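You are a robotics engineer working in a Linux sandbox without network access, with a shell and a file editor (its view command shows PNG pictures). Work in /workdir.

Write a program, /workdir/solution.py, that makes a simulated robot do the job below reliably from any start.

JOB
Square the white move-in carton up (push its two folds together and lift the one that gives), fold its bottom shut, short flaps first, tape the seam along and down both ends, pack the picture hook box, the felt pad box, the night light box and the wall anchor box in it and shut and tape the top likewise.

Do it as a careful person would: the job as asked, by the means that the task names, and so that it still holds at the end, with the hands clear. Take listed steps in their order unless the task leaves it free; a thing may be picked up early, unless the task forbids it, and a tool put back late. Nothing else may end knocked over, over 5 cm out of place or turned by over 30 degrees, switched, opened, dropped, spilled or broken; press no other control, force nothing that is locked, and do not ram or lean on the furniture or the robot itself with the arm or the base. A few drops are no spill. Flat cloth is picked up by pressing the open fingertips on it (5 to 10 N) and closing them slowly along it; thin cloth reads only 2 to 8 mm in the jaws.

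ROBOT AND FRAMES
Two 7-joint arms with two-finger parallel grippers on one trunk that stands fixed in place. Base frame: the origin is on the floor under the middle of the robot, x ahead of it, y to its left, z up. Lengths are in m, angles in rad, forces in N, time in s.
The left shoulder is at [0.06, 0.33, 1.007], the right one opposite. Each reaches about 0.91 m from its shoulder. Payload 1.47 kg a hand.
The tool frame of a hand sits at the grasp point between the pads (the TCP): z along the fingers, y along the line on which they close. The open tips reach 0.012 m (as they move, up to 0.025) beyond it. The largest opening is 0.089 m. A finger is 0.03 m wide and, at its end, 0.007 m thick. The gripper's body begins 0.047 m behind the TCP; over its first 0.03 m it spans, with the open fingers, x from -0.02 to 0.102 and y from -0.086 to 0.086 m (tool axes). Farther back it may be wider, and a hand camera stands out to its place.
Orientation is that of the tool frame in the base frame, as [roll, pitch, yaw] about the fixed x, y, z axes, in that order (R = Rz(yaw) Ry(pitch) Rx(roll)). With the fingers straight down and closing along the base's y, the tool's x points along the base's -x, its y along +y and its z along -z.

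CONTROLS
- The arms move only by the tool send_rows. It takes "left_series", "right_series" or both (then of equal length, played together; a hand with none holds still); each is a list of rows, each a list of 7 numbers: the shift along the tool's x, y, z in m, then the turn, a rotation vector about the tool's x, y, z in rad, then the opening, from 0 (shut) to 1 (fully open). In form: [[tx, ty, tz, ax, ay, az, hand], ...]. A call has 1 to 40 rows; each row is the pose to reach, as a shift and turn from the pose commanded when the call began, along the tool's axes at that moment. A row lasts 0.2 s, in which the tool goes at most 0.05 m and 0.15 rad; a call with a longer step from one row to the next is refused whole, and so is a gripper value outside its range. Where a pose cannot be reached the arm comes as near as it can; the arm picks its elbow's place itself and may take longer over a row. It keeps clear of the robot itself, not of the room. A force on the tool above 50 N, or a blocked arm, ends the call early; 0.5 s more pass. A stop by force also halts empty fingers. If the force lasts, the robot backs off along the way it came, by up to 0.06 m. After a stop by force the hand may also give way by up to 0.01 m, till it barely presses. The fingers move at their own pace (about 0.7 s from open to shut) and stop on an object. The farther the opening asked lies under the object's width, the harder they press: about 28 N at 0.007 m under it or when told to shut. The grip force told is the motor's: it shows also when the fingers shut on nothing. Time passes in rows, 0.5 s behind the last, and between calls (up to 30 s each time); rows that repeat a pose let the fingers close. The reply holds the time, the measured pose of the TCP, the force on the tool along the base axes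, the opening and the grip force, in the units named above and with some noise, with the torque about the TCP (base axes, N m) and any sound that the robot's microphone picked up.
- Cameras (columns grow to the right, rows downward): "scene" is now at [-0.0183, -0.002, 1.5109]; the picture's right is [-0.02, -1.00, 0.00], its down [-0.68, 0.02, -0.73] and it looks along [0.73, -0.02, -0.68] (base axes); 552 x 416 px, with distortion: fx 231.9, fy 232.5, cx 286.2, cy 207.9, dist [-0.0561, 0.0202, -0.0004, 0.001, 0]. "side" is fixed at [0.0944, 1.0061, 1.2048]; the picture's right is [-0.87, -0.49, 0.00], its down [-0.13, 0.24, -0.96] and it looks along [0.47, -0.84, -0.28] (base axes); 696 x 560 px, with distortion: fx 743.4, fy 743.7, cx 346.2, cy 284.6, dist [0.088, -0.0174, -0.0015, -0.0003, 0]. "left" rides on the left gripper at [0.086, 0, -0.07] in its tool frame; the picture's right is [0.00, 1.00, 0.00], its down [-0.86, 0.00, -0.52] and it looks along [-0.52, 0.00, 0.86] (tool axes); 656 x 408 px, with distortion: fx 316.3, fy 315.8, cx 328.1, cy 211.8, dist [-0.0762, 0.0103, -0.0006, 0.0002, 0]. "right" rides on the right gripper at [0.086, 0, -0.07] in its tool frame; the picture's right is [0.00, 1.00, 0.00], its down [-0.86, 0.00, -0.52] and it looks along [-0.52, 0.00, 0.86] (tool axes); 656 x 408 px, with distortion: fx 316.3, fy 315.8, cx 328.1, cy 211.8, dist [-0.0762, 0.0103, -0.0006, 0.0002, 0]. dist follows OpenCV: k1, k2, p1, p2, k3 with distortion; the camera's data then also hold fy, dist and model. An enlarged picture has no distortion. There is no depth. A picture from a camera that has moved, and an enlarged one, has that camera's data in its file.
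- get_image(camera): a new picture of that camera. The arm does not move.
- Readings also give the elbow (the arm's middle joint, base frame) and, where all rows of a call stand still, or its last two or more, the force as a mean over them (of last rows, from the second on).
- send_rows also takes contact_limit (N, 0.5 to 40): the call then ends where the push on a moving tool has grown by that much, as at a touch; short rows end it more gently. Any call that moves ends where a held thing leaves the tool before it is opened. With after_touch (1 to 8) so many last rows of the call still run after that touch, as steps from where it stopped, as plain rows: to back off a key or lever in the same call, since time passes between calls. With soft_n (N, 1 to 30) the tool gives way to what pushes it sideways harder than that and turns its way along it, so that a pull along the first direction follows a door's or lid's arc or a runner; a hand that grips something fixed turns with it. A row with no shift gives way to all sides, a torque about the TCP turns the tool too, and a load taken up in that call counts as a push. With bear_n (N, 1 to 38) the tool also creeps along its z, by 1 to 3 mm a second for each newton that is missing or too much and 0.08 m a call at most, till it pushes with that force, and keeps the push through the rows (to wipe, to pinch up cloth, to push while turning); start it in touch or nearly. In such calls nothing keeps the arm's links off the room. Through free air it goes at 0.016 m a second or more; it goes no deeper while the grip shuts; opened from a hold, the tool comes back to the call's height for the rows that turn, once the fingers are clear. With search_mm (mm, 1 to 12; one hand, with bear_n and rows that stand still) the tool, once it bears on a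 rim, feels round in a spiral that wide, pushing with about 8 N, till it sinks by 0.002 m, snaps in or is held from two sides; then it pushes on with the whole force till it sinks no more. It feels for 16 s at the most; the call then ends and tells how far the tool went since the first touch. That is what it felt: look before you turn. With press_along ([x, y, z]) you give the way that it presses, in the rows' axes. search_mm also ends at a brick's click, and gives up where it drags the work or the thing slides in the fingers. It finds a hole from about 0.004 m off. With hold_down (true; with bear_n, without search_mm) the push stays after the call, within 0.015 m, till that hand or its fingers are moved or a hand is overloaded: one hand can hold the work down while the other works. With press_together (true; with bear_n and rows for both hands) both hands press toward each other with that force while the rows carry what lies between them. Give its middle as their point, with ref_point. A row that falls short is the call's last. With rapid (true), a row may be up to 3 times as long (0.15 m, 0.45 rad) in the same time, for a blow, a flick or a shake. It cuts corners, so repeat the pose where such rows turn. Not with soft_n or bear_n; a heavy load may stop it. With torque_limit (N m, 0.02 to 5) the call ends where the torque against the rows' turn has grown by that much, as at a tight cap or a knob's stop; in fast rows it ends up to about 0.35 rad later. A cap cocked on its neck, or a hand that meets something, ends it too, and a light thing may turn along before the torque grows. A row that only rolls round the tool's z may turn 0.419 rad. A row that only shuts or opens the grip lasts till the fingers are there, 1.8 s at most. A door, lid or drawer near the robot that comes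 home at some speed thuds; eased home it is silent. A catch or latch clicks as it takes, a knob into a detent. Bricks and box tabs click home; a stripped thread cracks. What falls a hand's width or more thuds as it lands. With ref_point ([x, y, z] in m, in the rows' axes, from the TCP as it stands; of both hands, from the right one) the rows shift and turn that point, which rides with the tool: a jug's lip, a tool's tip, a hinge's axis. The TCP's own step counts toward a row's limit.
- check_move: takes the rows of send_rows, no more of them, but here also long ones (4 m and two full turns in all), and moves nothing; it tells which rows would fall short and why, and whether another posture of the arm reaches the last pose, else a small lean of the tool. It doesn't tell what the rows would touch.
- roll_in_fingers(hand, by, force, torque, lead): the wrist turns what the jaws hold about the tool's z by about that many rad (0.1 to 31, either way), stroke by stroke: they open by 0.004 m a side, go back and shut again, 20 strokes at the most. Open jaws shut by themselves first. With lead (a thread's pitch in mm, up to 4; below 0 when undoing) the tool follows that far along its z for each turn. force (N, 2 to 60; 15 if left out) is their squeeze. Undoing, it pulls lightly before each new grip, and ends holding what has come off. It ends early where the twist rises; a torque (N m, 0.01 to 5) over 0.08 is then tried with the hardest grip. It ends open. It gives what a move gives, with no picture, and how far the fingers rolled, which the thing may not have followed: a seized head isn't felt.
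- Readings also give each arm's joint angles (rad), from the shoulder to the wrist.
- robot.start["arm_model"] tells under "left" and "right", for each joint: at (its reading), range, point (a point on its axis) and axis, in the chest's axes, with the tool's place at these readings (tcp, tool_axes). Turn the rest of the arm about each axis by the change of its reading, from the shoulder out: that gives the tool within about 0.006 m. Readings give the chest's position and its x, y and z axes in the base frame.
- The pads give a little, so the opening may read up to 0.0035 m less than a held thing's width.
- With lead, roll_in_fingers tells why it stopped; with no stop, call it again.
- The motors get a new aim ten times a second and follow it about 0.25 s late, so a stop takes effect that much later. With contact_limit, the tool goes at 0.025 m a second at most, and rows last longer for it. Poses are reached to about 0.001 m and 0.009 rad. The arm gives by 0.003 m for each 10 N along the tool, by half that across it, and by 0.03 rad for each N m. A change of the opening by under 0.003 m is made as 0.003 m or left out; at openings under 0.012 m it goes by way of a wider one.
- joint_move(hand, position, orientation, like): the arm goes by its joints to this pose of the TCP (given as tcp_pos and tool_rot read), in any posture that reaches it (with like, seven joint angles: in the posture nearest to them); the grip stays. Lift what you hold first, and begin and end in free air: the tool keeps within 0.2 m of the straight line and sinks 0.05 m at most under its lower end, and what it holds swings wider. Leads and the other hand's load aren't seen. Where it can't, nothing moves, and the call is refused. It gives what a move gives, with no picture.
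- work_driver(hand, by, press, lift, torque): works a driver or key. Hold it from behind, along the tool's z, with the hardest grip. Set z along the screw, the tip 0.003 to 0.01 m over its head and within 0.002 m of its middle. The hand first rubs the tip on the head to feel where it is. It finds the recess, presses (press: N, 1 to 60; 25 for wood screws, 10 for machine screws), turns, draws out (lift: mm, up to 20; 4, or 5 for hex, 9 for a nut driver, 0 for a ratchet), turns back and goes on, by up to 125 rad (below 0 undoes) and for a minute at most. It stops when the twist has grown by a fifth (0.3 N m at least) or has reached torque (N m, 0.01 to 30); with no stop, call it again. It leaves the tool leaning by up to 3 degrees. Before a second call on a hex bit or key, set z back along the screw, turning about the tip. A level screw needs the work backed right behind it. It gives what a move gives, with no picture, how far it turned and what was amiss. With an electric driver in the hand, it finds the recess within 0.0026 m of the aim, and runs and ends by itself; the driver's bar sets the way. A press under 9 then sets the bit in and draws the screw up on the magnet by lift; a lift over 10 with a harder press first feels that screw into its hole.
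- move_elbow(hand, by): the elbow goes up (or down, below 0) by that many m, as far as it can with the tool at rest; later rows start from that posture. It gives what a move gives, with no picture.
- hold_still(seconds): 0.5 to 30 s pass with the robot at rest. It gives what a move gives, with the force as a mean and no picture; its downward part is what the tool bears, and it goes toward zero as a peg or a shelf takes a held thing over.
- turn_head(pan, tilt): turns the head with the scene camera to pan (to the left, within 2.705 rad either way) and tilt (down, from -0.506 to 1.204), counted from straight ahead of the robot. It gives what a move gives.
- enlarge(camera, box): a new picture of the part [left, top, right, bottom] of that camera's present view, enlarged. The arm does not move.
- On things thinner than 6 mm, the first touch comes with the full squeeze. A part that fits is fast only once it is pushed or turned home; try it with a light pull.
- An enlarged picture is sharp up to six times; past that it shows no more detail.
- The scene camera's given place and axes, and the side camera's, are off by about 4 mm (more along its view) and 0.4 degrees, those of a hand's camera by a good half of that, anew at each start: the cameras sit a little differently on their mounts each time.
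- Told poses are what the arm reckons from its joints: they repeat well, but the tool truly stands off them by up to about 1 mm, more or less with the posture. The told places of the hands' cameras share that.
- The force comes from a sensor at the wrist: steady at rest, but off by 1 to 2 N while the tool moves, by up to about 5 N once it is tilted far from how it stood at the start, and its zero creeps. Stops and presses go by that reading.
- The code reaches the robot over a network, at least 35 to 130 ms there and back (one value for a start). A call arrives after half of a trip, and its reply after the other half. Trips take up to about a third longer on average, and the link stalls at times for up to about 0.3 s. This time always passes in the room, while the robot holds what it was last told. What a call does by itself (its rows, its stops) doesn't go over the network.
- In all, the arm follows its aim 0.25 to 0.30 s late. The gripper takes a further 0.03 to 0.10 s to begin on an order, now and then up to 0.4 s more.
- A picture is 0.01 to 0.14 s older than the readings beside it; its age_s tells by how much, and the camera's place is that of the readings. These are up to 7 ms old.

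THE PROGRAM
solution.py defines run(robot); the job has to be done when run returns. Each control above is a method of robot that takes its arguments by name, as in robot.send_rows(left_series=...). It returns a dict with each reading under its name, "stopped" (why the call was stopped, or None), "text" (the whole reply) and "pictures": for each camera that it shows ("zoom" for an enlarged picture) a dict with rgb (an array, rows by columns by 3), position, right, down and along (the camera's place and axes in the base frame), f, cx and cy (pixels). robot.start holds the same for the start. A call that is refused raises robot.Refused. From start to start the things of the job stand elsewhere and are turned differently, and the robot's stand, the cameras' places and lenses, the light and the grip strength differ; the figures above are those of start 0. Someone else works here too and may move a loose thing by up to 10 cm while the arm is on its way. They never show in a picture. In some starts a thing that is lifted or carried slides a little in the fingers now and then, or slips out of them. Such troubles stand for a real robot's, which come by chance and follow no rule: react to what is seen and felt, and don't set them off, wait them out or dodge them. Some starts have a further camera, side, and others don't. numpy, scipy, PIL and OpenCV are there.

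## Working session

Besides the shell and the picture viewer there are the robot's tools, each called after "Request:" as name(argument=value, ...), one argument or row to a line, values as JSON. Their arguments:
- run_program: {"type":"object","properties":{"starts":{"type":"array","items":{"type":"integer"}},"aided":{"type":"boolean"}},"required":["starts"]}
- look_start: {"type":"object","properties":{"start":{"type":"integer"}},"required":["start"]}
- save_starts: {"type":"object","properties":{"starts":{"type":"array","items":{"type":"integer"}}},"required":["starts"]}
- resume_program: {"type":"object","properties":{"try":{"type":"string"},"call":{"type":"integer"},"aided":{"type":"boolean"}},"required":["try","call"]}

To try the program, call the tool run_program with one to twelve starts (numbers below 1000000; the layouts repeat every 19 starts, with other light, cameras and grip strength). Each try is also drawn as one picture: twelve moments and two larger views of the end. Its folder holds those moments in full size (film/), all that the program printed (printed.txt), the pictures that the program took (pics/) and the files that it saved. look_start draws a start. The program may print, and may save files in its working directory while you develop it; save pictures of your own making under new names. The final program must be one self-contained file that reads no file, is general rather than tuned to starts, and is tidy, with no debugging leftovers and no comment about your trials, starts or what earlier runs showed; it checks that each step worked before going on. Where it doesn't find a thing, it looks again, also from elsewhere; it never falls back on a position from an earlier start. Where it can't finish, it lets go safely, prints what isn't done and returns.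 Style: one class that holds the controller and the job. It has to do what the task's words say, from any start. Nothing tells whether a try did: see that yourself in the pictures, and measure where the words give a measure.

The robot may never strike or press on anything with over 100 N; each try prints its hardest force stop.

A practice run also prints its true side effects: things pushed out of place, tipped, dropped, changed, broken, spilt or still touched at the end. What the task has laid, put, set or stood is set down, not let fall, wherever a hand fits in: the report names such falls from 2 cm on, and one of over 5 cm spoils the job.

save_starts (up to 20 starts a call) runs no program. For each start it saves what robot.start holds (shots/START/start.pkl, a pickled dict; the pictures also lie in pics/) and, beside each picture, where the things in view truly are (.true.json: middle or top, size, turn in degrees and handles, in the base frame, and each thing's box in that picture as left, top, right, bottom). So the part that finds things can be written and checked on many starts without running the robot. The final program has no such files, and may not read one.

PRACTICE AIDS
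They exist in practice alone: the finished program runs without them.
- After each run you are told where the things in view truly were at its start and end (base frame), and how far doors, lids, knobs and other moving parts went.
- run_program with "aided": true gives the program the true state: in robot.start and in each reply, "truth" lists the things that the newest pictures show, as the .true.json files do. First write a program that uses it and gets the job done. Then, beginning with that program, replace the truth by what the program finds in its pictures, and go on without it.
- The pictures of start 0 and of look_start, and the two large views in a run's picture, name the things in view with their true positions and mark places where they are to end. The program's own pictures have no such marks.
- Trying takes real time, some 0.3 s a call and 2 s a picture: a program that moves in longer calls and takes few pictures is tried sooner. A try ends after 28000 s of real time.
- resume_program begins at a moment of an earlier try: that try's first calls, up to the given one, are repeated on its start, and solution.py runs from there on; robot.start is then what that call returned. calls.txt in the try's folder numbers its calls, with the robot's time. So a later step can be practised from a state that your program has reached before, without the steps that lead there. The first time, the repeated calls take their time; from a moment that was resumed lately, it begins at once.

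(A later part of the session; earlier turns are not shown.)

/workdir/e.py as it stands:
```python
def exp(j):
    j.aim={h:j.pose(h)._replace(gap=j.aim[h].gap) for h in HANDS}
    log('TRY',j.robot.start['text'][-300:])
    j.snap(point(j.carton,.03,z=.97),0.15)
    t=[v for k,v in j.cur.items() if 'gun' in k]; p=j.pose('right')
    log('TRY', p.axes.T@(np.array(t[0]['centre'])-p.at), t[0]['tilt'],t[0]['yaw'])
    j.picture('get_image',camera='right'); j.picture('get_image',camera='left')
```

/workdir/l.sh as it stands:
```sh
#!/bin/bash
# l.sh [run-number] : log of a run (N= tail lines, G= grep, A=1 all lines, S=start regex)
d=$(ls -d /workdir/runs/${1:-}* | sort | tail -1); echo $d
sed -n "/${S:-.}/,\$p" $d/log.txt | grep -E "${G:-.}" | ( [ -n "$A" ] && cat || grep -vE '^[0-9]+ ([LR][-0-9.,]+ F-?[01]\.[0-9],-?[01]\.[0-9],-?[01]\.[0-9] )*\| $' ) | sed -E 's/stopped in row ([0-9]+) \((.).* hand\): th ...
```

```bash
cd /workdir; cat src/d_job.py
```

```text
    # Squaring the carton up

    def survey(self):
        self.park(*HANDS, height=1.0)
        self.call("turn_head", pan=-0.12, tilt=0.87)
        self.carton = self.calibrate(self.find_flat())
        self.look_around()
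        self.gun = self.gun_home = self.find_gun()
        self.map_table()

    def calibrate(self, flat):
        """Correct the scene camera's place by the hand camera's nearer view of the flat carton."""
        for _ in range(3):
            self.travel({"right": Pose(point(flat, z=0.98) - 0.05 * AHEAD, leaning(-AHEAD, 20, AHEAD), OPEN)}, 1.0)
            near, seen = fit_edges(self.picture("get_image", camera="right"), FLAT_EDGES, flat, 0.035, 4)
            self.park("right", height=1.0)
            before, flat = flat, self.fit_flat(flat)
            if seen > 0.6 and apart(flat, before) < 0.004:
                self.sight_error = self.sight_error + point(near) - point(flat)
                return near
        raise Trouble("the cameras do not agree on the flat carton")

    @staticmethod
    def squaring_hands(flat):
        """The hand that stops the one fold and the hand that lifts the other."""
        return HANDS if sin(flat.yaw) < 0 else HANDS[::-1]

    @staticmethod
    def stopping(flat, angle, squeeze):
        """Shut fingers against the fold that stays down; they lean away as the wall comes up."""
        way = heading(flat.yaw)
        lean, rise = np.interp(angle, [45, 75, 100], [15, 42, 50]), np.interp(angle, [45, 80, 100], [0, 0.032, 0.045])
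        edge = point(flat, -FLAT[0] / 2, z=TABLE + 0.0035 + rise) - 0.02 * AHEAD
        edge += way * (squeeze + rise * math.tan(math.radians(90 - max(angle, 45))))
        return tips_at(edge - 0.007 * (way * cos(lean) + UP * sin(lean)), leaning(-way, lean, AHEAD))

    @staticmethod
    def lifting(flat, angle, squeeze):
        """Open fingers astride the fold that gives, on its arc."""
        way, gap, lean = heading(flat.yaw), 0.05, 20
        fold = point(flat, (LENGTH - WIDTH) / 2 + WIDTH * cos(angle), z=TABLE + CARD + WIDTH * sin(angle))
        drop = np.interp(angle, [25, 70, 85, 100], [-0.0008, 0.0135, 0.0135, 0.017])
        slope = min(sin(lean) / cos(lean), cos(angle) / sin(angle))
        edge = fold - 0.02 * AHEAD - UP * drop + way * (CARD * sin(angle) - max(drop, 0.0) * slope)
        edge -= squeeze * (way * cos(min(angle, 45)) + UP * sin(min(angle, 45)) * (angle > 10))
        return tips_at(edge - (way * cos(lean) - UP * sin(lean)) * gap / 2, leaning(way, lean, AHEAD), gap)

    @staticmethod
    def dragging(flat, height):
        axes = leaning(-AHEAD, 8, heading(wrap(flat.yaw + 90, 180)))
        return tips_at(point(flat, z=FLAT_TOP + height), axes, OPEN)

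    def flat_spot(self, flat):
        """Where the flat carton leaves room for a hand at each fold."""
        stop, lifter = self.squaring_hands(flat)
        body = patch(-FLAT[0] / 2, FLAT[0] / 2, -FLAT[1] / 2, FLAT[1] / 2)
        near = 0.02 * np.sign(sin(flat.yaw))
        zones = np.vstack([body, patch(-FLAT[0] / 2 - 0.04, -FLAT[0] / 2, -FLAT[1] / 2, FLAT[1] / 2),
                           patch(FLAT[0] / 2, FLAT[0] / 2 + 0.065, near - 0.02, near + 0.02)])

        def poses(place):
            return [(stop, self.stopping(place, 2, -0.015)), (lifter, self.lifting(place, 2, -0.015)),
                    (lifter, self.lifting(place, 110, 0.0)), (lifter, self.lifting(place, 133, 0.0)),
                    *self.clamp(self.lying(place), LENGTH, TABLE + 0.1, 60 if stop == "left" else -30).items()]

        square = 90 * np.sign(sin(flat.yaw))
        wish = flat._replace(yaw=square + wrap(flat.yaw - square))
        foot = patch(-FLAT[0] / 2 - 0.02, 0.1, -0.05, 0.05)
        return self.best_spot(wish, square + np.arange(-20, 21, 4), zones, foot, poses, body)

    def make_room(self):
        """Press on the flat carton and slide it clear of its neighbours."""
        for _ in range(4):
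            spot = self.flat_spot(self.carton)
            self.travel({"right": self.dragging(self.carton, 0.1)}, 0.95)
            flat = self.fit_flat(self.carton)
            if apart(flat, self.carton) > 0.02:
                self.park("right", height=0.95)
                self.carton = self.find_flat()
                continue
            self.go("right", self.dragging(flat, 0.015))
            self.tare("right")
            if not self.touch("right", -0.03 * UP):
                raise Trouble("the flat carton is not under the hand")
            self.press("right", -UP, 7.0, 0.015, give=0.0004)
            height = self.aim["right"].at[2] - self.dragging(flat, 0.0).at[2]
            flat = flat._replace(yaw=spot.yaw + wrap(flat.yaw - spot.yaw))
            self.go("right", *(self.dragging(between(flat, spot, share), height) for share in (0.25, 0.5, 0.75, 1.0)),
                    speed=EASY, turn=0.05)
            self.go("right", self.dragging(spot, 0.02), speed=EASY)
            self.go("right", shifted(self.lifting(spot, 2, -0.015), 0.15 * UP))
            self.carton = self.fit_flat(spot)
            if apart(self.carton, spot) < 0.012 and abs(wrap(self.carton.yaw - spot.yaw)) < 4:
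                return
        raise Trouble("the flat carton does not slide clear")

    def square_up(self):
        """Square the carton, and again from where it has sunk to if it does not stay up."""
        angle = 2
        for _ in range(3):
            self.lift_fold(self.carton, angle)
            angle, self.carton = self.find_shape(self.carton, {angle: tube(angle) for angle in (4, 15, 30, 45, 60, 74, 86)})
            if angle > 70:
                self.bottom_near = self.squaring_hands(self.carton)[0] == "left"
                self.carton = self.lying(self.carton, angle)
                return
        raise Trouble("the carton does not stay square")

    def lift_fold(self, flat, start):
        """Push the folds together, lift the one that gives and bend the creases past square."""
        stop, lifter = self.squaring_hands(flat)
        way = heading(flat.yaw)
        stances = {stop: self.stopping(flat, 2, -0.014), lifter: self.lifting(flat, 2, -0.014)}
        self.travel({hand: shifted(pose, 0.17 * UP) for hand, pose in stances.items()}, 0.96)
        if start == 2 and apart(self.fit_flat(flat), flat) > 0.008:
            raise Moved("the flat carton has been moved")
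        self.move({hand: [shifted(pose, 0.008 * UP)] for hand, pose in stances.items()})
        self.tare(*HANDS)
        errors = {}
        for hand, pose in stances.items():
            self.touch(hand, -0.022 * UP)
            error = self.pose(hand).at[2] - touching(TABLE * UP, UP, pose.axes, pose.gap).at[2]
            errors[hand] = UP * error * (abs(error) < 0.003)
            self.nudge(hand, 0.003 * UP)

        def play(angles, squeezes, speed):
            self.move({stop: [shifted(self.stopping(flat, *step), errors[stop]) for step in zip(angles, squeezes)],
                       lifter: [shifted(self.lifting(flat, *step), errors[lifter]) for step in zip(angles, squeezes)]},
                      speed)

        play([start] * 3, [-0.014, 0.0, 0.007], SLOW)
        for first, last in ((2, 10), (10, 20), (20, 35), (35, 55), (55, 75), (75, 103)):
            if last > start:
                angles = np.linspace(max(first, start), last, 6)[1:]
                play(angles, np.interp(angles, [20, 60], [0.007, 0.0]), EASY)
            if np.linalg.norm(self.force(lifter)) > 30:
                raise Trouble("the fold does not give")
        self.move({stop: [within_reach(stop, shifted(self.aim[stop], (UP - way) * 0.04 * step)) for step in range(1, 6)],
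                   lifter: [self.lifting(flat, angle, 0.0) for angle in (106, 111, 118, 125, 131)]}, EASY)
        self.wait(5)
        self.go(lifter, *(self.lifting(flat, angle, 0.0) for angle in range(125, 84, -8)),
                shifted(self.lifting(flat, 80, -0.01), 0.04 * UP), speed=EASY)
        self.nudge(lifter, 0.06 * UP + 0.12 * way, FAST)

    # Turning it over

    @staticmethod
    def lying(flat, angle=80):
        """The middle of the squared carton, with its yaw from left to right."""
        return Place(*point(flat, (cos(angle) - 1) * WIDTH / 2)[:2], wrap(flat.yaw + 90, 180) - 90)

    @staticmethod
    def clamp(place, span, z, pitch, squeeze=0.0):
        """The hands on two opposite walls: the left is a pivot, the right's two fingers do the turning."""
        way = heading(place.yaw)
        wrist = UP * cos(pitch) - heading(place.yaw + 90) * sin(pitch)
        pivot, turner = leaning(-way, 28, -way), frame(-way * sin(26) - wrist * cos(26), way)
        middle, half = point(place, z=z), (span + 2 * CARD) / 2 - squeeze
        return {"left": tips_at(middle - way * half + 0.012 * pivot[:, 0], pivot),
                "right": tips_at(middle + way * half + 0.012 * turner[:, 0], turner, 0.06)}

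    def roll(self, start, end, span, heights, pitches):
        """Clamp the carton between the hands, lift it, give it a quarter turn and set it down."""
        def play(steps, speed):
            poses = [self.clamp(place, span, z, pitch, squeeze) for place, z, pitch, squeeze in steps]
            self.move({hand: [pose[hand] for pose in poses] for hand in HANDS}, speed)

        def clamped():
            return min(abs(self.force(hand) @ heading(start.yaw)) for hand in HANDS) > 4.0

        (low, high, rest), (first, last) = heights, pitches
        self.travel(self.clamp(start, span, low + 0.17, np.clip(first, 0, 45), -0.035), low + 0.19)
        play([(start, low + 0.1, first, -0.03), (start, low, first, -0.025)], FAST)
        self.tare(*HANDS)
        play([(start, low, first, 0.008)], 0.006)
        if not clamped():
            raise Trouble("the carton is not between the hands")
        play([(start, high, first, 0.008)] + [(between(start, end, share), high, first + (last - first) * share, 0.008)
                                              for share in np.linspace(0, 1, 10)[1:]], 0.02)
        if not clamped():
            raise Trouble("the carton has left the hands")
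        play([(end, rest + 0.01, last, 0.008)], EASY)
        play([(end, rest, last, 0.008), (end, rest, last, -0.004), (end, rest, last, -0.025)], SLOW)
        above = self.clamp(end, span, rest + 0.17, np.clip(last, 0, 45), -0.04)
        self.move({hand: [shifted(self.aim[hand], 0.03 * UP), within_reach(hand, above[hand])] for hand in HANDS})
        self.carton = end

    def work_spot(self, middle):
        """Where both hands can shut and tape the carton whose walls have their middle at this height."""
        def poses(place):
            top = middle + HEIGHT / 2
            return [*((hand, self.folding_short(hand, place, middle, angle)) for hand in HANDS for angle in (0, 110)),
                    ("left", self.holding_strip(place, top)), *(("left", self.folding_long("left", place, middle, *step)) for step in ((85,), (0, 0.03, 0.075))),
                    ("left", self.holding_seam(place, top)), ("right", self.taping(place, 0.15, top + 0.03, 0)),
                    ("right", self.taping(place, -0.135, top - 0.06, 46)), ("right", self.taping(place, -0.125, top, 46)),
                    *self.clamp(place._replace(yaw=place.yaw - 90), WIDTH, middle, -30).items()]

        foot = patch(-LENGTH / 2, LENGTH / 2, -WIDTH / 2, WIDTH / 2)
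        hands = patch(-0.03, 0.03, -WIDTH / 2 - 0.055, WIDTH / 2 + 0.055), patch(0.0, LENGTH / 2 + 0.05, -0.035, 0.035)
        zones = np.vstack([foot, *hands]) if middle < ON_END else foot
        return self.best_spot(Place(0.56, -0.16, -22), range(-34, -9, 4), zones, foot * 0.85, poses)

    @staticmethod
    def pinching(place, height, gap):
        """The right hand on the rim of the long flap that faces it."""
        return tips_at(point(place, 0.0, -WIDTH / 2, ON_FLAPS + HEIGHT / 2 + FLAP + height),
                       frame(-UP, heading(place.yaw)), gap)

    def stand_up(self):
        """Roll the squared carton onto its top flaps."""
        lying = self.carton
        spot = self.work_spot(ON_FLAPS)
        first = 60 if self.bottom_near else -30

        def poses(place):
            return [*self.clamp(place, LENGTH, ON_FLAPS + 0.035, 30 - first).items(),
                    ("right", self.pinching(place, 0.0, 0.0))]

        zones = np.array([heading(angle) * 0.135 for angle in range(0, 360, 15)])
        foot = patch(-LENGTH / 2, LENGTH / 2, -WIDTH / 2, WIDTH / 2)
        end = self.best_spot(spot._replace(yaw=-80), range(-100, -69, 5), zones, foot, poses)
        self.roll(lying, end, LENGTH, (TABLE + (WIDTH + CARD) / 2, 0.902, ON_FLAPS), (first, 30 - first))
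        self.park("left")
        self.find_open_tube()

    def swing_round(self):
        """Take the carton by a flap and slide it round until its seam points at the robot."""
        spot = self.work_spot(ON_FLAPS)
        for _ in range(3):
            self.travel({"right": self.pinching(self.carton, 0.03, 0.04)}, 1.05)
            start = self.find_open_tube()
            self.go("right", self.pinching(start, 0.02, 0.04), self.pinching(start, -0.025, 0.04), speed=EASY)
            if self.grip("right", 0.0) > 0.002:
                self.go("right", *(self.pinching(between(start, spot, share), -0.025, 0.0)
                                   for share in np.linspace(0, 1, 9)[1:]), speed=0.008, turn=0.05)
                self.carton = spot
            self.grip("right", 0.03)
            self.nudge("right", 0.06 * UP)
            self.travel({"right": self.folding_short("right", spot, ON_FLAPS, 0, 0.11, 0.02)}, 1.045)
            self.find_open_tube()
            if apart(self.carton, spot) < 0.02 and abs(self.carton.yaw - spot.yaw) < 5:
                return
        raise Trouble("the carton does not slide round")

    def turn_upright(self):
        """Two quarter turns, by way of standing on an end."""
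        spot = self.work_spot(UPRIGHT)
        start = self.find_carton(ON_FLAPS)
        start, end = (place._replace(yaw=place.yaw - 90) for place in (start, spot))
        self.roll(start, end, WIDTH, (ON_FLAPS, 0.92, ON_END), (60, -30))
        self.roll(end, end, WIDTH, (ON_END, 0.878, UPRIGHT), (60, -30))
        self.carton = spot
        self.find_carton(UPRIGHT, (0,), 0)

    # Folding the flaps

    @staticmethod
    def on_flap(hinge, outward, angle, radius, off, axes, side=1):
        """Shut fingers on the outer face (side -1: the inner) of a flap that is folded in by this angle."""
        normal = (outward * cos(angle) + UP * sin(angle)) * side
        return touching(hinge + radius * (UP * cos(angle) - outward * sin(angle)) + normal * (CARD / 2 + off),
                        normal, axes)

    def folding_short(self, hand, place, middle, angle, radius=0.05, off=0.0):
        """The right hand takes the far short flap, the left hand the near one."""
        sign, leans = (1, [-0.25, 0.03, 0.03]) if hand == "right" else (-1, [0.35, 0.35, 0.1])
        lean = np.interp(angle, [20, 80, 150], leans)
        outward = heading(place.yaw) * sign
        axes = frame(-UP - outward * lean + heading(place.yaw + 90) * sign * 0.13, outward)
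        hinge = point(place, sign * LENGTH / 2, 0.0, middle + SHORT_HINGE)
        return self.on_flap(hinge, outward, angle, radius, off, axes)

    def folding_long(self, hand, place, middle, angle, radius=0.05, off=0.0, along=0.0):
        sign, back = (1, 0.45) if hand == "left" else (-1, 0.0)
        outward = heading(place.yaw + 90) * sign
        hinge = point(place, along, sign * WIDTH / 2, middle + HEIGHT / 2)
        axes = frame(-UP - 0.5 * outward + back * heading(place.yaw), outward)
        return self.on_flap(hinge, outward, angle, radius, off, axes)

    @staticmethod
    def holding_short(place, z):
        """Wide open jaws with a fingertip on each short flap."""
        outward = heading(place.yaw - 90)
        return touching(point(place, 0.0, -0.025, z), UP, leaning(outward, 12, outward), OPEN)

    @staticmethod
    def holding_seam(place, z):
        """Open jaws with a fingertip on each long flap, near the end where the tape comes last."""
        way = heading(place.yaw)
        return touching(point(place, -0.05, 0.0, z), UP, leaning(-way, 28, way), 0.06)

    @staticmethod
    def holding_strip(place, z):
        """Shut fingers on the left long flap, out of the gun's way."""
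        return touching(point(place, -0.02, 0.058, z), UP, leaning(heading(place.yaw + 90), 35, heading(place.yaw)))

    def spreading(self, hand, place, middle, angle, radius=0.05, off=0.0):
        """Shut fingers on the inner face of a long flap that is bent outward by this angle."""
        outward = heading(place.yaw + (90 if hand == "left" else -90))
        hinge = point(place, z=middle + HEIGHT / 2) + outward * WIDTH / 2
        return self.on_flap(hinge, outward, -angle, radius, off, leaning(outward, 15, outward), side=-1)

    def bend_pair(self, pose, middle, most, backstop):
        """Bend two facing flaps in turn, and so long that they stay; the idle hand keeps the carton from sliding."""
        def poses(hand, *steps):
            return [pose(hand, self.carton, middle, *step) for step in steps]

        for hand, idle in (HANDS[::-1], HANDS):
            self.move({hand: poses(hand, (0, 0.055, 0.014)), idle: poses(idle, (0, backstop, 0.014))}, 0.02)
            self.tare(hand)
            self.move({hand: poses(hand, (0, 0.055)), idle: poses(idle, (0, backstop))}, SLOW)
            self.go(hand, *poses(hand, *((angle, 0.052) for angle in np.linspace(0, most, 12)[1:])), speed=0.008)
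            self.wait(6)
            if np.linalg.norm(self.force(hand)) < 1.0:
                raise Trouble("a flap has slipped from under the finger")
            self.go(hand, *poses(hand, *((angle,) for angle in np.linspace(most, 45, 5)), (25, 0.06, 0.01)), speed=EASY)
            self.move({hand: poses(hand, (0, 0.055, 0.014)), idle: poses(idle, (0, backstop, 0.014))}, 0.02)
        self.move({hand: [within_reach(hand, poses(hand, (0, 0.11, 0.014))[0])] for hand in HANDS})

    def fold_short_flaps(self, middle):
        self.travel({hand: self.folding_short(hand, self.carton, middle, 0, 0.11, 0.014) for hand in HANDS}, middle + 0.18)
        self.bend_pair(self.folding_short, middle, 110, -0.008)

    def crease_short_flaps(self, most, seconds):
        """Press both short flaps so far into the empty carton that they spring back no higher than its rim."""
        def play(steps, speed):
            self.move({hand: [self.folding_short(hand, self.carton, ON_FLAPS, *step) for step in steps]
                       for hand in HANDS}, speed)

        self.find_carton(ON_FLAPS, (0,))
        play([(20, 0.1), (50, 0.052)], 0.02)
        play([(angle, 0.052) for angle in np.linspace(60, most, 10)], 0.008)
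        self.wait(seconds)
        play([(angle,) for angle in np.linspace(most, 70, 6)] + [(20, 0.1)], EASY)

    def stop_right_wall(self, place):
        self.go("right", self.folding_long("right", place, ON_FLAPS, 0, -0.008, 0.03))
        self.go("right", self.folding_long("right", place, ON_FLAPS, 0, -0.008), speed=0.008)

    def pin_short_flaps(self, place):
        """Press both short flaps down on the boxes, which also keeps the carton in its place."""
        self.travel({"right": self.holding_short(place, UPRIGHT + 0.15)}, UPRIGHT + 0.18)
        self.tare("right")
        self.go("right", self.holding_short(place, UPRIGHT + 0.09))
        self.go("right", self.holding_short(place, UPRIGHT + 0.025), speed=0.008)
        self.press("right", -UP, 12.0, 0.025)

    def fold_long_flaps(self, middle):
        """Fold the long flaps over the short ones and end with the left hand on both."""
        top, packed = middle + HEIGHT / 2 + CARD / 2, middle == UPRIGHT

        def ready(hand, height=0.0):
            return shifted(self.folding_long(hand, self.carton, middle, 0, 0.03, 0.075), height * UP)

        def fold(hand, along):
            def poses(*angles):
                return [self.folding_long(hand, place, middle, angle, np.interp(angle, [0, 45], [0.062, 0.048]), 0.0, along)
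                        for angle in angles]

            self.go(hand, ready(hand))
            self.tare(hand)
            self.go(hand, *poses(0), speed=EASY)
            for angles in ((10, 20), (30, 40), (55, 70, 85, 95)):
                self.go(hand, *poses(*angles), speed=0.008)
                if np.linalg.norm(self.force(hand)) > 22:
                    raise Trouble("a long flap catches on the short ones")

        self.travel({hand: ready(hand, 0.11) for hand in HANDS}, middle + 0.18)
        place = self.find_carton(middle, (-35, -45, -55) if packed else (0,))
        if packed:
            self.pin_short_flaps(place)
        else:
            self.stop_right_wall(place)
        fold("left", 0.0)
        if packed:
            self.go("right", self.holding_short(place, top + 0.1), speed=0.025)
            self.go("right", ready("right", 0.1))
        self.press("left", -UP, 18.0, 0.02)
        fold("right", 0.05)
        self.go("left", self.folding_long("left", place, middle, 50, 0.06, 0.04), speed=EASY)
        self.travel({"left": self.holding_seam(place, top + 0.075)}, top + 0.1)
        self.tare("left")
        self.go("left", self.holding_seam(place, top + 0.003), speed=0.008)
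        self.press("left", -UP, 12.0, 0.02)
        self.go("right", self.folding_long("right", place, middle, 60, 0.05, 0.05, 0.05), ready("right", 0.1))
        self.press("left", -UP, 16.0, 0.02)

    # Taping

    @staticmethod
    def gripping_gun(gun, height, gap):
        return Pose(placed(gun, GUN_GRIP) + height * UP, frame(-UP, heading(gun.yaw)), gap)

    @staticmethod
    def taping(place, along, z, lean):
        """The hand that has the gun's roller here, with the handle leaning toward the near end."""
        axes = frame(heading(place.yaw + 90), heading(place.yaw) * sin(lean) - UP * cos(lean))
        return Pose(point(place, along, 0.0, z) - axes @ ROLLER, axes, 0.0)

    def roller(self):
        pose = self.pose("right")
        return pose.at + pose.axes @ ROLLER

    def take_gun(self):
        for _ in range(3):
            self.travel({"right": self.gripping_gun(self.gun, 0.13, 0.06)}, 1.03)
            gun, seen = fit_edges(self.picture("get_image", camera="right"), GUN_EDGES, self.gun, 0.02, 6)
            if seen > 0.5:
                self.go("right", self.gripping_gun(gun, 0.04, 0.06))
                self.tare("right")
                self.go("right", self.gripping_gun(gun, 0.0, 0.06), speed=EASY)
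                if abs(self.grip("right", 0.0) - 0.023) < 0.005:
                    self.gun, self.held["right"] = gun, "tape gun"
                    self.nudge("right", 0.05 * UP)
                    return
                self.grip("right", 0.06)
                self.nudge("right", 0.1 * UP)
            self.park("right")
            self.gun = self.find_gun()
        raise Trouble("the tape gun is not to be had")

    def carry_gun(self, goal, top):
        """Swing the gun up beside the carton, or down again, between its place and a taping pose."""
        self.go("right", *self.way("right", goal, top + 0.24), speed=0.03, turn=0.09)

    def put_gun_back(self):
        self.go("right", self.gripping_gun(self.gun, 0.02, 0.0), speed=0.03)
        self.touch("right", -0.035 * UP, 3.0)
        self.held["right"] = None
        self.grip("right", 0.06)
        self.nudge("right", 0.12 * UP, FAST)

    def lay_tape(self, middle):
        """Roll the tape up the far wall, along the seam and down the near wall, and cut it."""
        place, way = self.carton, heading(self.carton.yaw)
        top, end = middle + HEIGHT / 2 + CARD / 2, (LENGTH + CARD) / 2 + ROLLER_RADIUS

        def roll(*steps):
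            self.go("right", *(self.taping(place, *step) for step in steps), speed=0.006, turn=0.05)

        def bear(direction, newtons, give):
            """Press the roller on; returns where it is aimed for that, along the seam and in height."""
            self.press("right", direction, newtons, 0.035, give)
            aimed = self.aim["right"].at + self.aim["right"].axes @ ROLLER
            return local(place, aimed)[0], aimed[2]

        def corner(wall, height, lean):
            """The roller's way from a wall round the edge onto the top."""
            return [(wall - math.copysign(0.01, wall) * (1 - cos(angle)), height - 0.01 * (1 - sin(angle)), lean)
                    for angle in (0, 30, 60, 90)]

        self.carry_gun(self.taping(place, end + 0.014, top + 0.04, 0), top)
        self.go("right", self.taping(place, end + 0.014, top - TAPE_END, 0), speed=0.02)
        self.press("left", -UP, 16.0, 0.02)
        self.tare("right")
        far, _ = bear(-way, 2.5, 0.0012)
        height = top + ROLLER_RADIUS - 0.002
        roll(*corner(far, height, 0), (end - 0.025, height, 0))
        _, height = bear(-UP, 5.0, 0.0005)
        roll((0.03, height, 0))
        self.go("left", shifted(self.aim["left"], 0.03 * UP)._replace(gap=0.07), speed=EASY)
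        self.go("left", self.holding_strip(place, top + 0.03))
        self.tare("left")
        self.go("left", self.holding_strip(place, top), speed=0.008)
        self.press("left", -UP, 16.0, 0.02)
        roll((-0.03, height, 15), (-0.09, height, 46))
        self.tare("right")
        near = far - 2 * end - (height - top - ROLLER_RADIUS) * sin(46)
        roll(*corner(near, height, 46)[::-1], (near, top - 0.004, 46))
        for depth in (TAPE_END / 2, TAPE_END):
            near, _ = bear(way, 2.5, 0.0012)
            roll((near, top - depth, 46))
        self.sounds = ""
        for lean in (42, 39, 36, 33):
            if "snap" not in self.sounds:
                roll((near, top - TAPE_END, lean))
        roll((near - 0.025, top - TAPE_END, 44))
        if "snap" not in self.sounds:
            raise Trouble("the tape is not cut")
        self.move({"right": [self.taping(place, near - 0.025, top + 0.04, 40)],
                   "left": [self.holding_strip(place, top + 0.1)]}, 0.02)
        self.park("left")
        self.carry_gun(self.gripping_gun(self.gun, 0.2, 0.0), top)
```

```bash
cd /workdir; cat src/z_dev.py src/e.py
```

```text
import pickle, json, time, traceback, os
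from PIL import Image
np.set_printoptions(precision=4, suppress=True, linewidth=220)
LOG = open('log.txt', 'w')
def log(*a): print(*a, file=LOG, flush=True)
def P(p): return '(%.4f,%.4f,%.1f)' % tuple(p) if p is not None else None
_fit = fit_edges
FITS = []
def fit_edges(picture, edges, guess, shift, turn):
    t = time.time(); r = _fit(picture, edges, guess, shift, turn)
    im = np.ascontiguousarray(picture['rgb']).copy()
    for a, b in edges:
        for k in np.linspace(0, 1, max(2, int(np.linalg.norm(b - a) / 0.008))):
            u = project(picture, placed(r[0], a + (b - a) * k)); cv2.circle(im, (int(u[0] * 16), int(u[1] * 16)), 14, (255, 0, 255), -1, cv2.LINE_AA, 4)
    FITS.append(1); Image.fromarray(im).save('fit_%03d.png' % len(FITS))
    log('  fit', len(FITS), P(guess), '->', P(r[0]), 'seen %.2f' % r[1], '%.1fs' % (time.time() - t))
    return r
class Dev(CartonJob):
    def __init__(s, robot):
        s.lastf = {h: 0 for h in HANDS}; s.n = 0; s.T = {}; s.said = {}
        super().__init__(robot); s.truth(robot.start)
    def truth(s, r):
        s.cur = {t['name'].replace('white move-in carton', 'C').strip(): t for t in r.get('truth') or []}
        s.T.update(s.cur)
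    def state(s):
        o = []
        for n, t in sorted(s.cur.items()):
            if 'now' in t:
                if n.endswith(('back wall', 'right wall')): continue
                k = ''.join(w[0] if w != 'back' else 'k' for w in n.split()[1:]); v = '%d' % round(t['now'])
            elif 'gun' in n and s.held['right']: continue
            elif 'centre' in t: k = n.split()[-2 if 'box' in n else -1][:4]; v = '%s/%d/%d' % (','.join('%.3f' % x for x in t['centre']), t.get('yaw', 0), t.get('tilt', 0))
            else: continue
            if s.said.get(k, '0') != v: o.append(k + '=' + v); s.said[k] = v
        return ' '.join(o)
    def call(s, control, **a):
        r = super().call(control, **a); s.n += 1; s.truth(r)
        if 'left_tcp_pos' in r and control not in ('enlarge', 'get_image'):
            hs = [h for h in HANDS if h + '_series' in a or a.get('hand') == h or np.linalg.norm(s.force(h) - s.lastf[h]) > 2.5]
            for h in hs: s.lastf[h] = s.force(h)
            extra = [l[:150] for l in r['text'].split('\n') if not l.startswith(('clock', 'left_', 'right_', 'chest', 'head', 'left joints', 'right joints', 'stops so far'))]
            extra = ['TOUCH' if 'as much as was asked' in e else e for e in extra]
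            log(s.n, *['%s%s F%s%s' % (h[0].upper(), ','.join('%.3f' % x for x in r[h + '_tcp_pos']), ','.join('%.1f' % x for x in s.force(h)), ' w%.4f' % r[h + '_width'] if r[h + '_finger_force'] > 3 and r[h + '_width'] > 0.001 else '') for h in hs], *extra, '|', s.state())
        else:
            st = s.state()
            if st: log(s.n, control, '|', st)
        return r
    def note(s, *a): log('  note', *a)
    def best_spot(s, wish, yaws, zones, foot, poses, swept=None):
        r = super().best_spot(wish, yaws, zones, foot, poses, swept)
        log('  spot', P(wish), '->', P(r), 'room %.3f foot %.3f reach' % (s.room(placed(r, zones)[None])[0], placed(r, foot)[:, 0].min() - s.table_edge), np.round([spare_reach(h, p) for h, p in poses(r)], 3))
        im = np.repeat(np.clip(128 + s.clearance * 1500, 0, 255).astype(np.uint8)[..., None], 3, 2); im[s.clearance < 0] = (200, 0, 0)
        for q in ((placed(r, zones)[:, :2] - MAP_CORNER) / MAP_CELL).astype(int): im[q[0], q[1]] = (0, 0, 255)
        im[int((s.table_edge - MAP_CORNER[0]) / MAP_CELL)] = (0, 255, 0)
        Image.fromarray(im[::-1, ::-1]).save('spot_%03d.png' % s.n)
        return r
    def save(s, name):
        d = {k: v for k, v in s.__dict__.items() if k != 'robot'}
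        pickle.dump(json.loads('{}') or freeze(d), open('state_%s.pkl' % name, 'wb')); log('=== %s call %d t=%.0f carton %s' % (name, s.n, s.reply['clock'], P(s.carton)))
    def load(s, path):
        s.__dict__.update(thaw(pickle.load(open(path, 'rb')))); s.reply = dict(s.reply, **{k: v for k, v in s.robot.start.items() if k.startswith(('left_', 'right_'))}); s.said = {}
    def snap(s, at, radius=0.25): s.look_at(np.array(at, float), radius)
def freeze(o):
    if isinstance(o, (Pose, Place)): return {'__nt': type(o).__name__, 'v': [freeze(x) for x in o]}
    if isinstance(o, dict): return {k: freeze(v) for k, v in o.items()}
    if isinstance(o, (list, tuple)): return type(o)(freeze(x) for x in o)
    return o
def thaw(o):
    if isinstance(o, dict): return globals()[o['__nt']](*[thaw(x) for x in o['v']]) if '__nt' in o else {k: thaw(v) for k, v in o.items()}
    if isinstance(o, (list, tuple)): return type(o)(thaw(x) for x in o)
    return o
def run(robot):
    j = Dev(robot)
    if STATE: j.load(STATE)
    try:
        for i, step in enumerate(STEPS):
            j.save('%d_%s' % (i, step.split('(')[0].replace('j.', '')))
            exec(step if '(' in step else 'j.%s()' % step, dict(globals(), j=j))
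        j.save('end')
    except Exception:
        log(*[l.strip()[-70:] for l in traceback.format_exc().split('\n')[1:] if 'File' in l][2:], traceback.format_exc().split('\n')[-2]); j.save('fail')
        if j.carton: j.snap(point(j.carton, z=0.85), 0.35)cat: src/e.py: No such file or directory
```

```bash
cd /workdir; cat e.py; ls runs | tail -20
```

```text
def exp(j):
    j.aim={h:j.pose(h)._replace(gap=j.aim[h].gap) for h in HANDS}
    log('TRY',j.robot.start['text'][-300:])
    j.snap(point(j.carton,.03,z=.97),0.15)
    t=[v for k,v in j.cur.items() if 'gun' in k]; p=j.pose('right')
    log('TRY', p.axes.T@(np.array(t[0]['centre'])-p.at), t[0]['tilt'],t[0]['yaw'])
    j.picture('get_image',camera='right'); j.picture('get_image',camera='left')
028_start11
029_start0
030_start0
031_start0
032_start0
033_start0
034_start0
035_start0
036_start0
037_start0
038_start0
039_start0
040_start0
041_start0
042_start0
043_start0
044_start0
045_start0
046_start0
047_start0
```

View /workdir/start0/pics/000_scene.png

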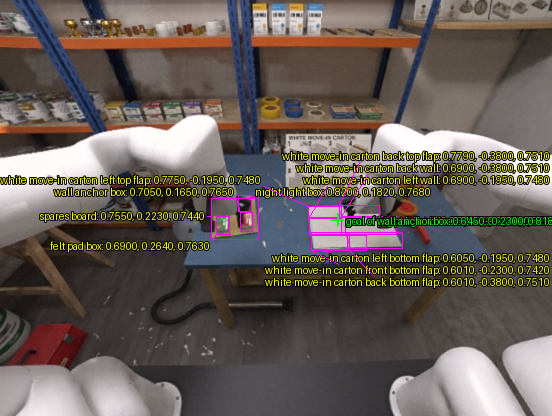

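```bash
cd /workdir; ls runs/047_start0 runs/038_start0 | head -70; tail -20 runs/047_start0/calls.txt | cut -c1-250; N=40 ./l.sh 039
```

```text
runs/038_start0:
calls.txt
film
film.png
log.txt
pics
printed.txt
solution.py
state_0_lay_tape.pkl
state_1_snap.pkl
state_2_exp.pkl
state_end.pkl

runs/047_start0:
calls.txt
film
film.png
log.txt
pics
printed.txt
solution.py
state_0_exp.pkl
state_end.pkl
119 259.4 s send_rows
120 260.8 s send_rows
121 262.8 s send_rows
122 263.4 s send_rows
123 270.1 s send_rows
124 273.1 s send_rows
125 274.9 s send_rows
126 276.0 s send_rows
127 276.8 s send_rows
128 277.6 s send_rows
129 278.4 s send_rows
130 282.7 s send_rows
131 283.5 s send_rows
132 284.3 s send_rows
133 285.0 s send_rows
134 285.8 s send_rows
135 288.8 s send_rows
136 288.9 s enlarge
137 289.0 s get_image
138 289.0 s get_image
/workdir/runs/039_start0
=== 0_lay_tape call 122 t=264 carton (0.6210,-0.1235,-26.7)
123 L0.567,-0.101,0.943 F2.3,-0.1,-14.0 w0.0612 R0.734,-0.345,1.159 F0.3,3.6,4.2 w0.0220 | C=0.587,-0.193,0.866/-27/90 kbf=90 ktf=2 fbf=90 ftf=1 lbf=98 lw=88 rbf=90 pad=0.690,0.264,0.763/-172/0 ligh=0.820,0.182,0.768/-172/0 hook=0
124 R0.774,-0.203,1.157 F0.5,4.8,4.6 w0.0220 | 
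125 R0.773,-0.204,1.058 F0.8,4.8,4.2 w0.0220 | 
126 R0.770,-0.202,1.058 F-0.1,-0.3,0.6 w0.0220 | 
127 R0.768,-0.201,1.058 F-0.4,-0.1,0.4 w0.0220 | 
128 R0.766,-0.200,1.057 F-1.9,0.5,0.5 w0.0220 | 
129 R0.765,-0.199,1.058 F-2.2,0.8,0.7 w0.0220 | 
130 R0.738,-0.185,1.128 F-0.8,-0.1,0.2 w0.0220 | 
131 R0.738,-0.186,1.128 F-0.9,0.7,-4.0 w0.0220 | 
132 R0.738,-0.186,1.128 F-0.9,0.8,-6.2 w0.0220 | 
133 R0.738,-0.186,1.128 F-1.0,0.8,-6.2 w0.0220 | 
134 R0.738,-0.186,1.128 F-1.2,0.4,-5.7 w0.0220 | 
135 R0.676,-0.154,1.127 F-1.3,0.3,-6.5 w0.0220 | 
136 L0.567,-0.099,0.962 F0.8,0.9,-0.5 | fbf=64
137 L0.636,-0.051,0.972 F1.2,1.4,-0.5 w0.0052 R0.676,-0.155,1.125 F-0.4,-0.2,-3.5 LEFT-TOOL r | C=0.622,-0.147,0.871/-38/90 kbf=71 ktf=4 fbf=68 ftf=-1 lbf=97 lw=90 rbf=89
File "solution.py", line 1122, in lay_tape File "solution.py", line 451, in go File "solution.py", line 447, in move <run_path>.Trouble: LEFT-TOOL r
=== fail call 137 t=294 carton (0.6210,-0.1235,-26.7)
```

```bash
cd /workdir; N=60 ./l.sh 038; N=45 ./l.sh 037
```

```text
/workdir/runs/038_start0
=== 0_lay_tape call 122 t=264 carton (0.6210,-0.1235,-26.7)
123 L0.567,-0.101,0.943 F2.6,-0.3,-14.1 w0.0612 R0.733,-0.345,1.159 F1.0,4.0,4.7 w0.0220 | C=0.587,-0.193,0.866/-27/90 kbf=90 ktf=2 fbf=90 ftf=1 lbf=98 lw=88 rbf=90 pad=0.690,0.264,0.763/-172/0 ligh=0.820,0.182,0.768/-172/0 hook=0
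124 R0.772,-0.202,1.155 F1.0,4.6,4.9 w0.0220 | 
125 R0.772,-0.203,1.056 F0.4,5.1,4.9 w0.0220 | 
126 R0.770,-0.201,1.056 F0.1,-0.4,-0.3 w0.0220 | 
127 R0.766,-0.200,1.055 F-0.1,-0.1,0.0 w0.0220 | 
128 R0.765,-0.200,1.056 F-1.1,0.4,-0.2 w0.0220 | 
129 R0.763,-0.199,1.055 F-2.2,0.9,-0.3 w0.0220 | 
130 R0.730,-0.181,1.130 F-0.7,-0.1,-8.0 w0.0220 heard: rip, rip | rbf=92
131 R0.730,-0.181,1.130 F-0.7,-0.4,-6.9 w0.0220 | 
132 R0.731,-0.181,1.130 F-0.7,-0.9,-7.0 w0.0220 | 
133 R0.731,-0.181,1.130 F-0.6,-0.7,-4.8 w0.0220 | 
134 R0.675,-0.154,1.130 F-0.2,0.0,-3.6 w0.0220 heard: rip, rip | 
135 L0.566,-0.099,0.961 F0.1,0.0,0.1 | C=0.588,-0.193,0.866/-27/90
137 L0.635,-0.051,0.942 F-0.2,-0.2,-0.8 | C=0.587,-0.193,0.866/-27/90
138 L0.635,-0.051,0.941 F2.1,-1.8,-7.9 | 
139 L0.635,-0.051,0.940 F4.4,-3.3,-13.8 | C=0.587,-0.194,0.866/-27/90
140 R0.468,-0.050,1.104 F-0.7,-0.2,-8.0 w0.0220 heard: rip, rip, rip, rip, rip | ktf=1
141 R0.434,-0.033,1.092 F-0.2,-0.3,-2.5 w0.0220 heard: rip | 
142 L0.635,-0.052,0.940 F1.9,-1.0,-12.8 R0.411,-0.017,1.083 F8.8,-5.0,-17.6 w0.0220 heard: rip | 
143 R0.408,-0.016,1.080 F4.3,-3.3,-14.3 w0.0224 | C=0.587,-0.195,0.866/-27/90 ftf=2
144 R0.405,-0.015,1.078 F2.2,-2.9,-11.8 w0.0227 | 
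145 R0.404,-0.015,1.078 F4.1,-2.8,-11.9 w0.0227 | 
146 R0.404,-0.017,1.069 F-0.1,-0.1,2.7 w0.0220 | 
147 R0.406,-0.019,1.068 F0.4,-0.2,2.2 w0.0220 | 
148 R0.407,-0.019,1.069 F2.4,-1.7,2.2 w0.0220 | 
149 R0.408,-0.019,1.044 F2.4,-1.4,2.1 w0.0220 | 
150 R0.408,-0.020,1.019 F2.3,-1.6,1.8 w0.0220 | C=0.588,-0.195,0.866/-27/90
=== 1_snap call 150 t=316 carton (0.6210,-0.1235,-26.7)
=== 2_exp call 151 t=316 carton (0.6210,-0.1235,-26.7)
152 R0.423,-0.026,1.031 F3.9,-2.3,1.3 w0.0220 heard: snap | C=0.588,-0.195,0.866/-26/90
153 L0.637,-0.053,0.940 F-3.1,2.0,-12.0 R0.437,-0.033,1.042 F8.4,-4.2,-2.4 w0.0220 | C=0.591,-0.195,0.866/-26/90 ktf=2
154 R0.453,-0.040,1.052 F11.0,-4.9,-6.1 w0.0224 | C=0.595,-0.196,0.866/-25/90 ktf=1
155 enlarge | ftf=0
=== end call 155 t=320 carton (0.6210,-0.1235,-26.7)
/workdir/runs/037_start0
100 L0.629,-0.090,0.945 F3.5,-4.1,-14.4 R0.540,-0.281,0.968 F0.2,1.3,0.2 | C=0.585,-0.196,0.866/-27/90 ktf=-1 ftf=4
101 L0.629,-0.090,0.945 F3.6,-3.8,-14.5 R0.618,-0.237,1.000 F0.9,0.8,0.0 | fbf=3
102 L0.631,-0.088,0.945 F1.4,-5.4,-13.7 R0.629,-0.219,0.998 F4.0,3.8,-3.0 | C=0.587,-0.194,0.866/-27/90 ktf=2 fbf=18 ftf=1
103 L0.631,-0.088,0.945 F1.6,-4.8,-13.7 R0.638,-0.202,0.987 F2.3,1.8,-5.3 | ktf=1 fbf=38 ftf=2
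104 L0.630,-0.089,0.945 F1.6,-4.2,-13.6 R0.648,-0.182,0.950 F2.2,2.0,-7.3 | C=0.586,-0.195,0.866/-27/90 fbf=88
105 L0.643,-0.060,1.011 F-0.1,0.1,0.5 R0.649,-0.180,0.950 F0.2,-0.1,-6.1 | C=0.587,-0.194,0.866/-27/90 kbf=53 ktf=2 ftf=1 lw=88
106 L0.566,-0.099,1.018 F-0.2,-0.3,0.5 R0.649,-0.180,0.949 F0.6,0.1,-5.8 | fbf=90
107 L0.567,-0.099,0.948 F-0.4,0.9,-4.0 R0.649,-0.180,0.949 F0.2,-0.1,-5.7 | C=0.587,-0.193,0.866/-27/90 kbf=84
108 L0.567,-0.099,0.944 F0.0,-0.2,-7.0 R0.649,-0.180,0.948 F-0.1,0.0,-5.1 | kbf=88
109 L0.567,-0.100,0.943 F3.9,-1.6,-12.0 w0.0624 R0.649,-0.180,0.948 F-1.3,-0.4,-4.3 | kbf=90
110 L0.567,-0.101,0.944 F2.4,-0.5,-11.0 R0.540,-0.281,1.069 F0.3,-0.3,-0.5 | 
111 L0.567,-0.101,0.943 F2.7,-0.5,-14.2 w0.0612 | 
=== 1_park call 111 t=241 carton (0.6200,-0.1260,-27.2)
112 L0.567,-0.101,0.943 F2.9,-1.0,-14.3 w0.0612 R0.393,-0.451,1.075 F-0.2,-1.2,-0.2 | 
113 L0.567,-0.101,0.943 F3.0,-0.9,-14.4 w0.0612 R0.386,-0.460,1.075 F0.4,-1.0,-0.1 right hand out of reach, approached as far as the arm can: row 2 (row 2: the arm would meet the robot's body; short by 0.01 m and 0.105 rad) | 
114 L0.567,-0.101,0.943 F2.6,-0.4,-14.4 w0.0612 R0.300,-0.560,1.080 F-0.2,-1.7,0.0 | 
115 L0.567,-0.101,0.943 F2.5,-0.5,-14.3 w0.0612 R0.299,-0.560,1.080 F-0.2,-1.7,-0.1 | 
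=== 2_find_carton call 115 t=253 carton (0.6200,-0.1260,-27.2)
  fit 2 (0.6200,-0.1260,-27.2) -> (0.6210,-0.1235,-26.7) seen 0.81 0.1s
=== 3_take_gun call 116 t=253 carton (0.6210,-0.1235,-26.7)
117 L0.567,-0.101,0.943 F2.8,-0.6,-14.3 w0.0612 R0.658,-0.588,0.904 F-0.2,-1.3,0.0 | gun=0.719,-0.575,0.769/0/0
  fit 3 (0.7485,-0.5604,0.8) -> (0.7550,-0.5631,0.8) seen 0.70 0.2s
119 L0.567,-0.101,0.943 F3.0,-0.9,-14.6 w0.0612 R0.665,-0.591,0.814 F-0.1,-2.3,-0.3 | 
120 L0.567,-0.101,0.943 F2.9,-0.6,-14.5 w0.0612 R0.665,-0.591,0.774 F-0.5,0.6,-0.1 | 
121 L0.567,-0.101,0.943 F2.5,-0.4,-14.2 w0.0612 R0.665,-0.590,0.774 F0.0,1.6,0.2 w0.0220 | gun=0.719,-0.573,0.769/0/0
122 L0.567,-0.101,0.943 F3.0,-0.8,-14.5 w0.0612 R0.665,-0.590,0.824 F-0.1,0.7,4.6 w0.0220 | gun=0.719,-0.573,0.818/0/0
=== 4_lay_tape call 122 t=264 carton (0.6210,-0.1235,-26.7)
123 L0.567,-0.101,0.943 F2.6,-0.3,-14.0 w0.0612 R0.733,-0.345,1.159 F0.6,3.8,4.2 w0.0220 | gun=0.772,-0.378,1.131/-56/57
124 L0.567,-0.101,0.943 F3.4,-1.0,-14.6 w0.0612 R0.772,-0.203,1.156 F0.5,4.6,4.7 w0.0220 | gun=0.790,-0.207,1.099/137/90
125 L0.567,-0.101,0.943 F3.2,-0.9,-14.4 w0.0612 R0.772,-0.203,1.056 F0.9,5.0,4.1 w0.0220 | gun=0.790,-0.207,1.000/108/90
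126 L0.567,-0.101,0.943 F2.8,-0.5,-14.2 w0.0612 R0.768,-0.200,1.055 F-0.5,-0.3,0.5 w0.0220 | gun=0.785,-0.205,0.998/145/90
127 L0.567,-0.101,0.943 F3.1,-0.8,-14.5 w0.0612 R0.765,-0.199,1.055 F-1.5,0.3,0.8 w0.0220 | gun=0.782,-0.204,0.999/-32/90
128 L0.567,-0.101,0.943 F2.8,-0.8,-14.3 w0.0612 R0.763,-0.199,1.055 F-3.5,1.5,0.6 w0.0220 | gun=0.781,-0.204,0.999/-25/90
129 L0.567,-0.101,0.943 F3.2,-0.9,-14.5 w0.0612 R0.765,-0.199,1.056 F-1.8,0.4,0.8 w0.0220 | gun=0.782,-0.204,0.999/-32/90
130 L0.567,-0.101,0.943 F3.2,-0.9,-14.5 w0.0612 R0.764,-0.199,1.055 F-2.1,0.2,0.9 w0.0220 | gun=0.782,-0.204,0.998/-24/90
131 L0.567,-0.101,0.943 F3.3,-1.0,-14.7 w0.0612 R0.763,-0.199,1.055 F-3.0,1.0,0.5 w0.0220 | gun=0.781,-0.203,0.999/-24/90
132 L0.567,-0.101,0.943 F2.8,-0.6,-14.2 w0.0612 R0.764,-0.199,1.055 F-2.1,0.6,0.9 w0.0220 | gun=0.782,-0.204,0.999/-27/90
133 L0.567,-0.101,0.943 F2.5,-0.5,-14.2 w0.0612 R0.730,-0.181,1.128 F-1.4,0.1,-6.5 w0.0220 heard: rip, rip | rbf=92 gun=0.748,-0.186,1.072/106/90
134 L0.567,-0.101,0.943 F2.6,-0.6,-14.1 w0.0612 R0.731,-0.181,1.128 F-1.1,0.4,-6.1 w0.0220 | gun=0.748,-0.186,1.072/118/90
135 L0.567,-0.101,0.943 F2.4,-0.4,-13.9 w0.0612 R0.731,-0.182,1.128 F-1.1,-0.3,-6.1 w0.0220 | gun=0.748,-0.186,1.071/118/90
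136 L0.567,-0.101,0.943 F2.6,-0.6,-14.2 w0.0612 R0.731,-0.182,1.128 F-0.9,-0.2,-5.5 w0.0220 | gun=0.748,-0.186,1.071/130/90
137 L0.567,-0.101,0.943 F2.4,-0.5,-13.9 w0.0612 R0.675,-0.154,1.128 F-0.9,0.0,-6.3 w0.0220 heard: rip, rip | gun=0.693,-0.158,1.071/125/90
138 L0.567,-0.098,0.960 F0.0,0.0,-0.2 LEFT-TOOL l | C=0.588,-0.193,0.866/-27/90 ftf=0 gun=0.692,-0.158,1.071/136/90
File "solution.py", line 1121, in lay_tape File "solution.py", line 454, in nudge File "solution.py", line 451, in go File "solution.py", line 447, in move <run_path>.Trouble: LEFT-TOOL l
=== fail call 138 t=293 carton (0.6210,-0.1235,-26.7)
```

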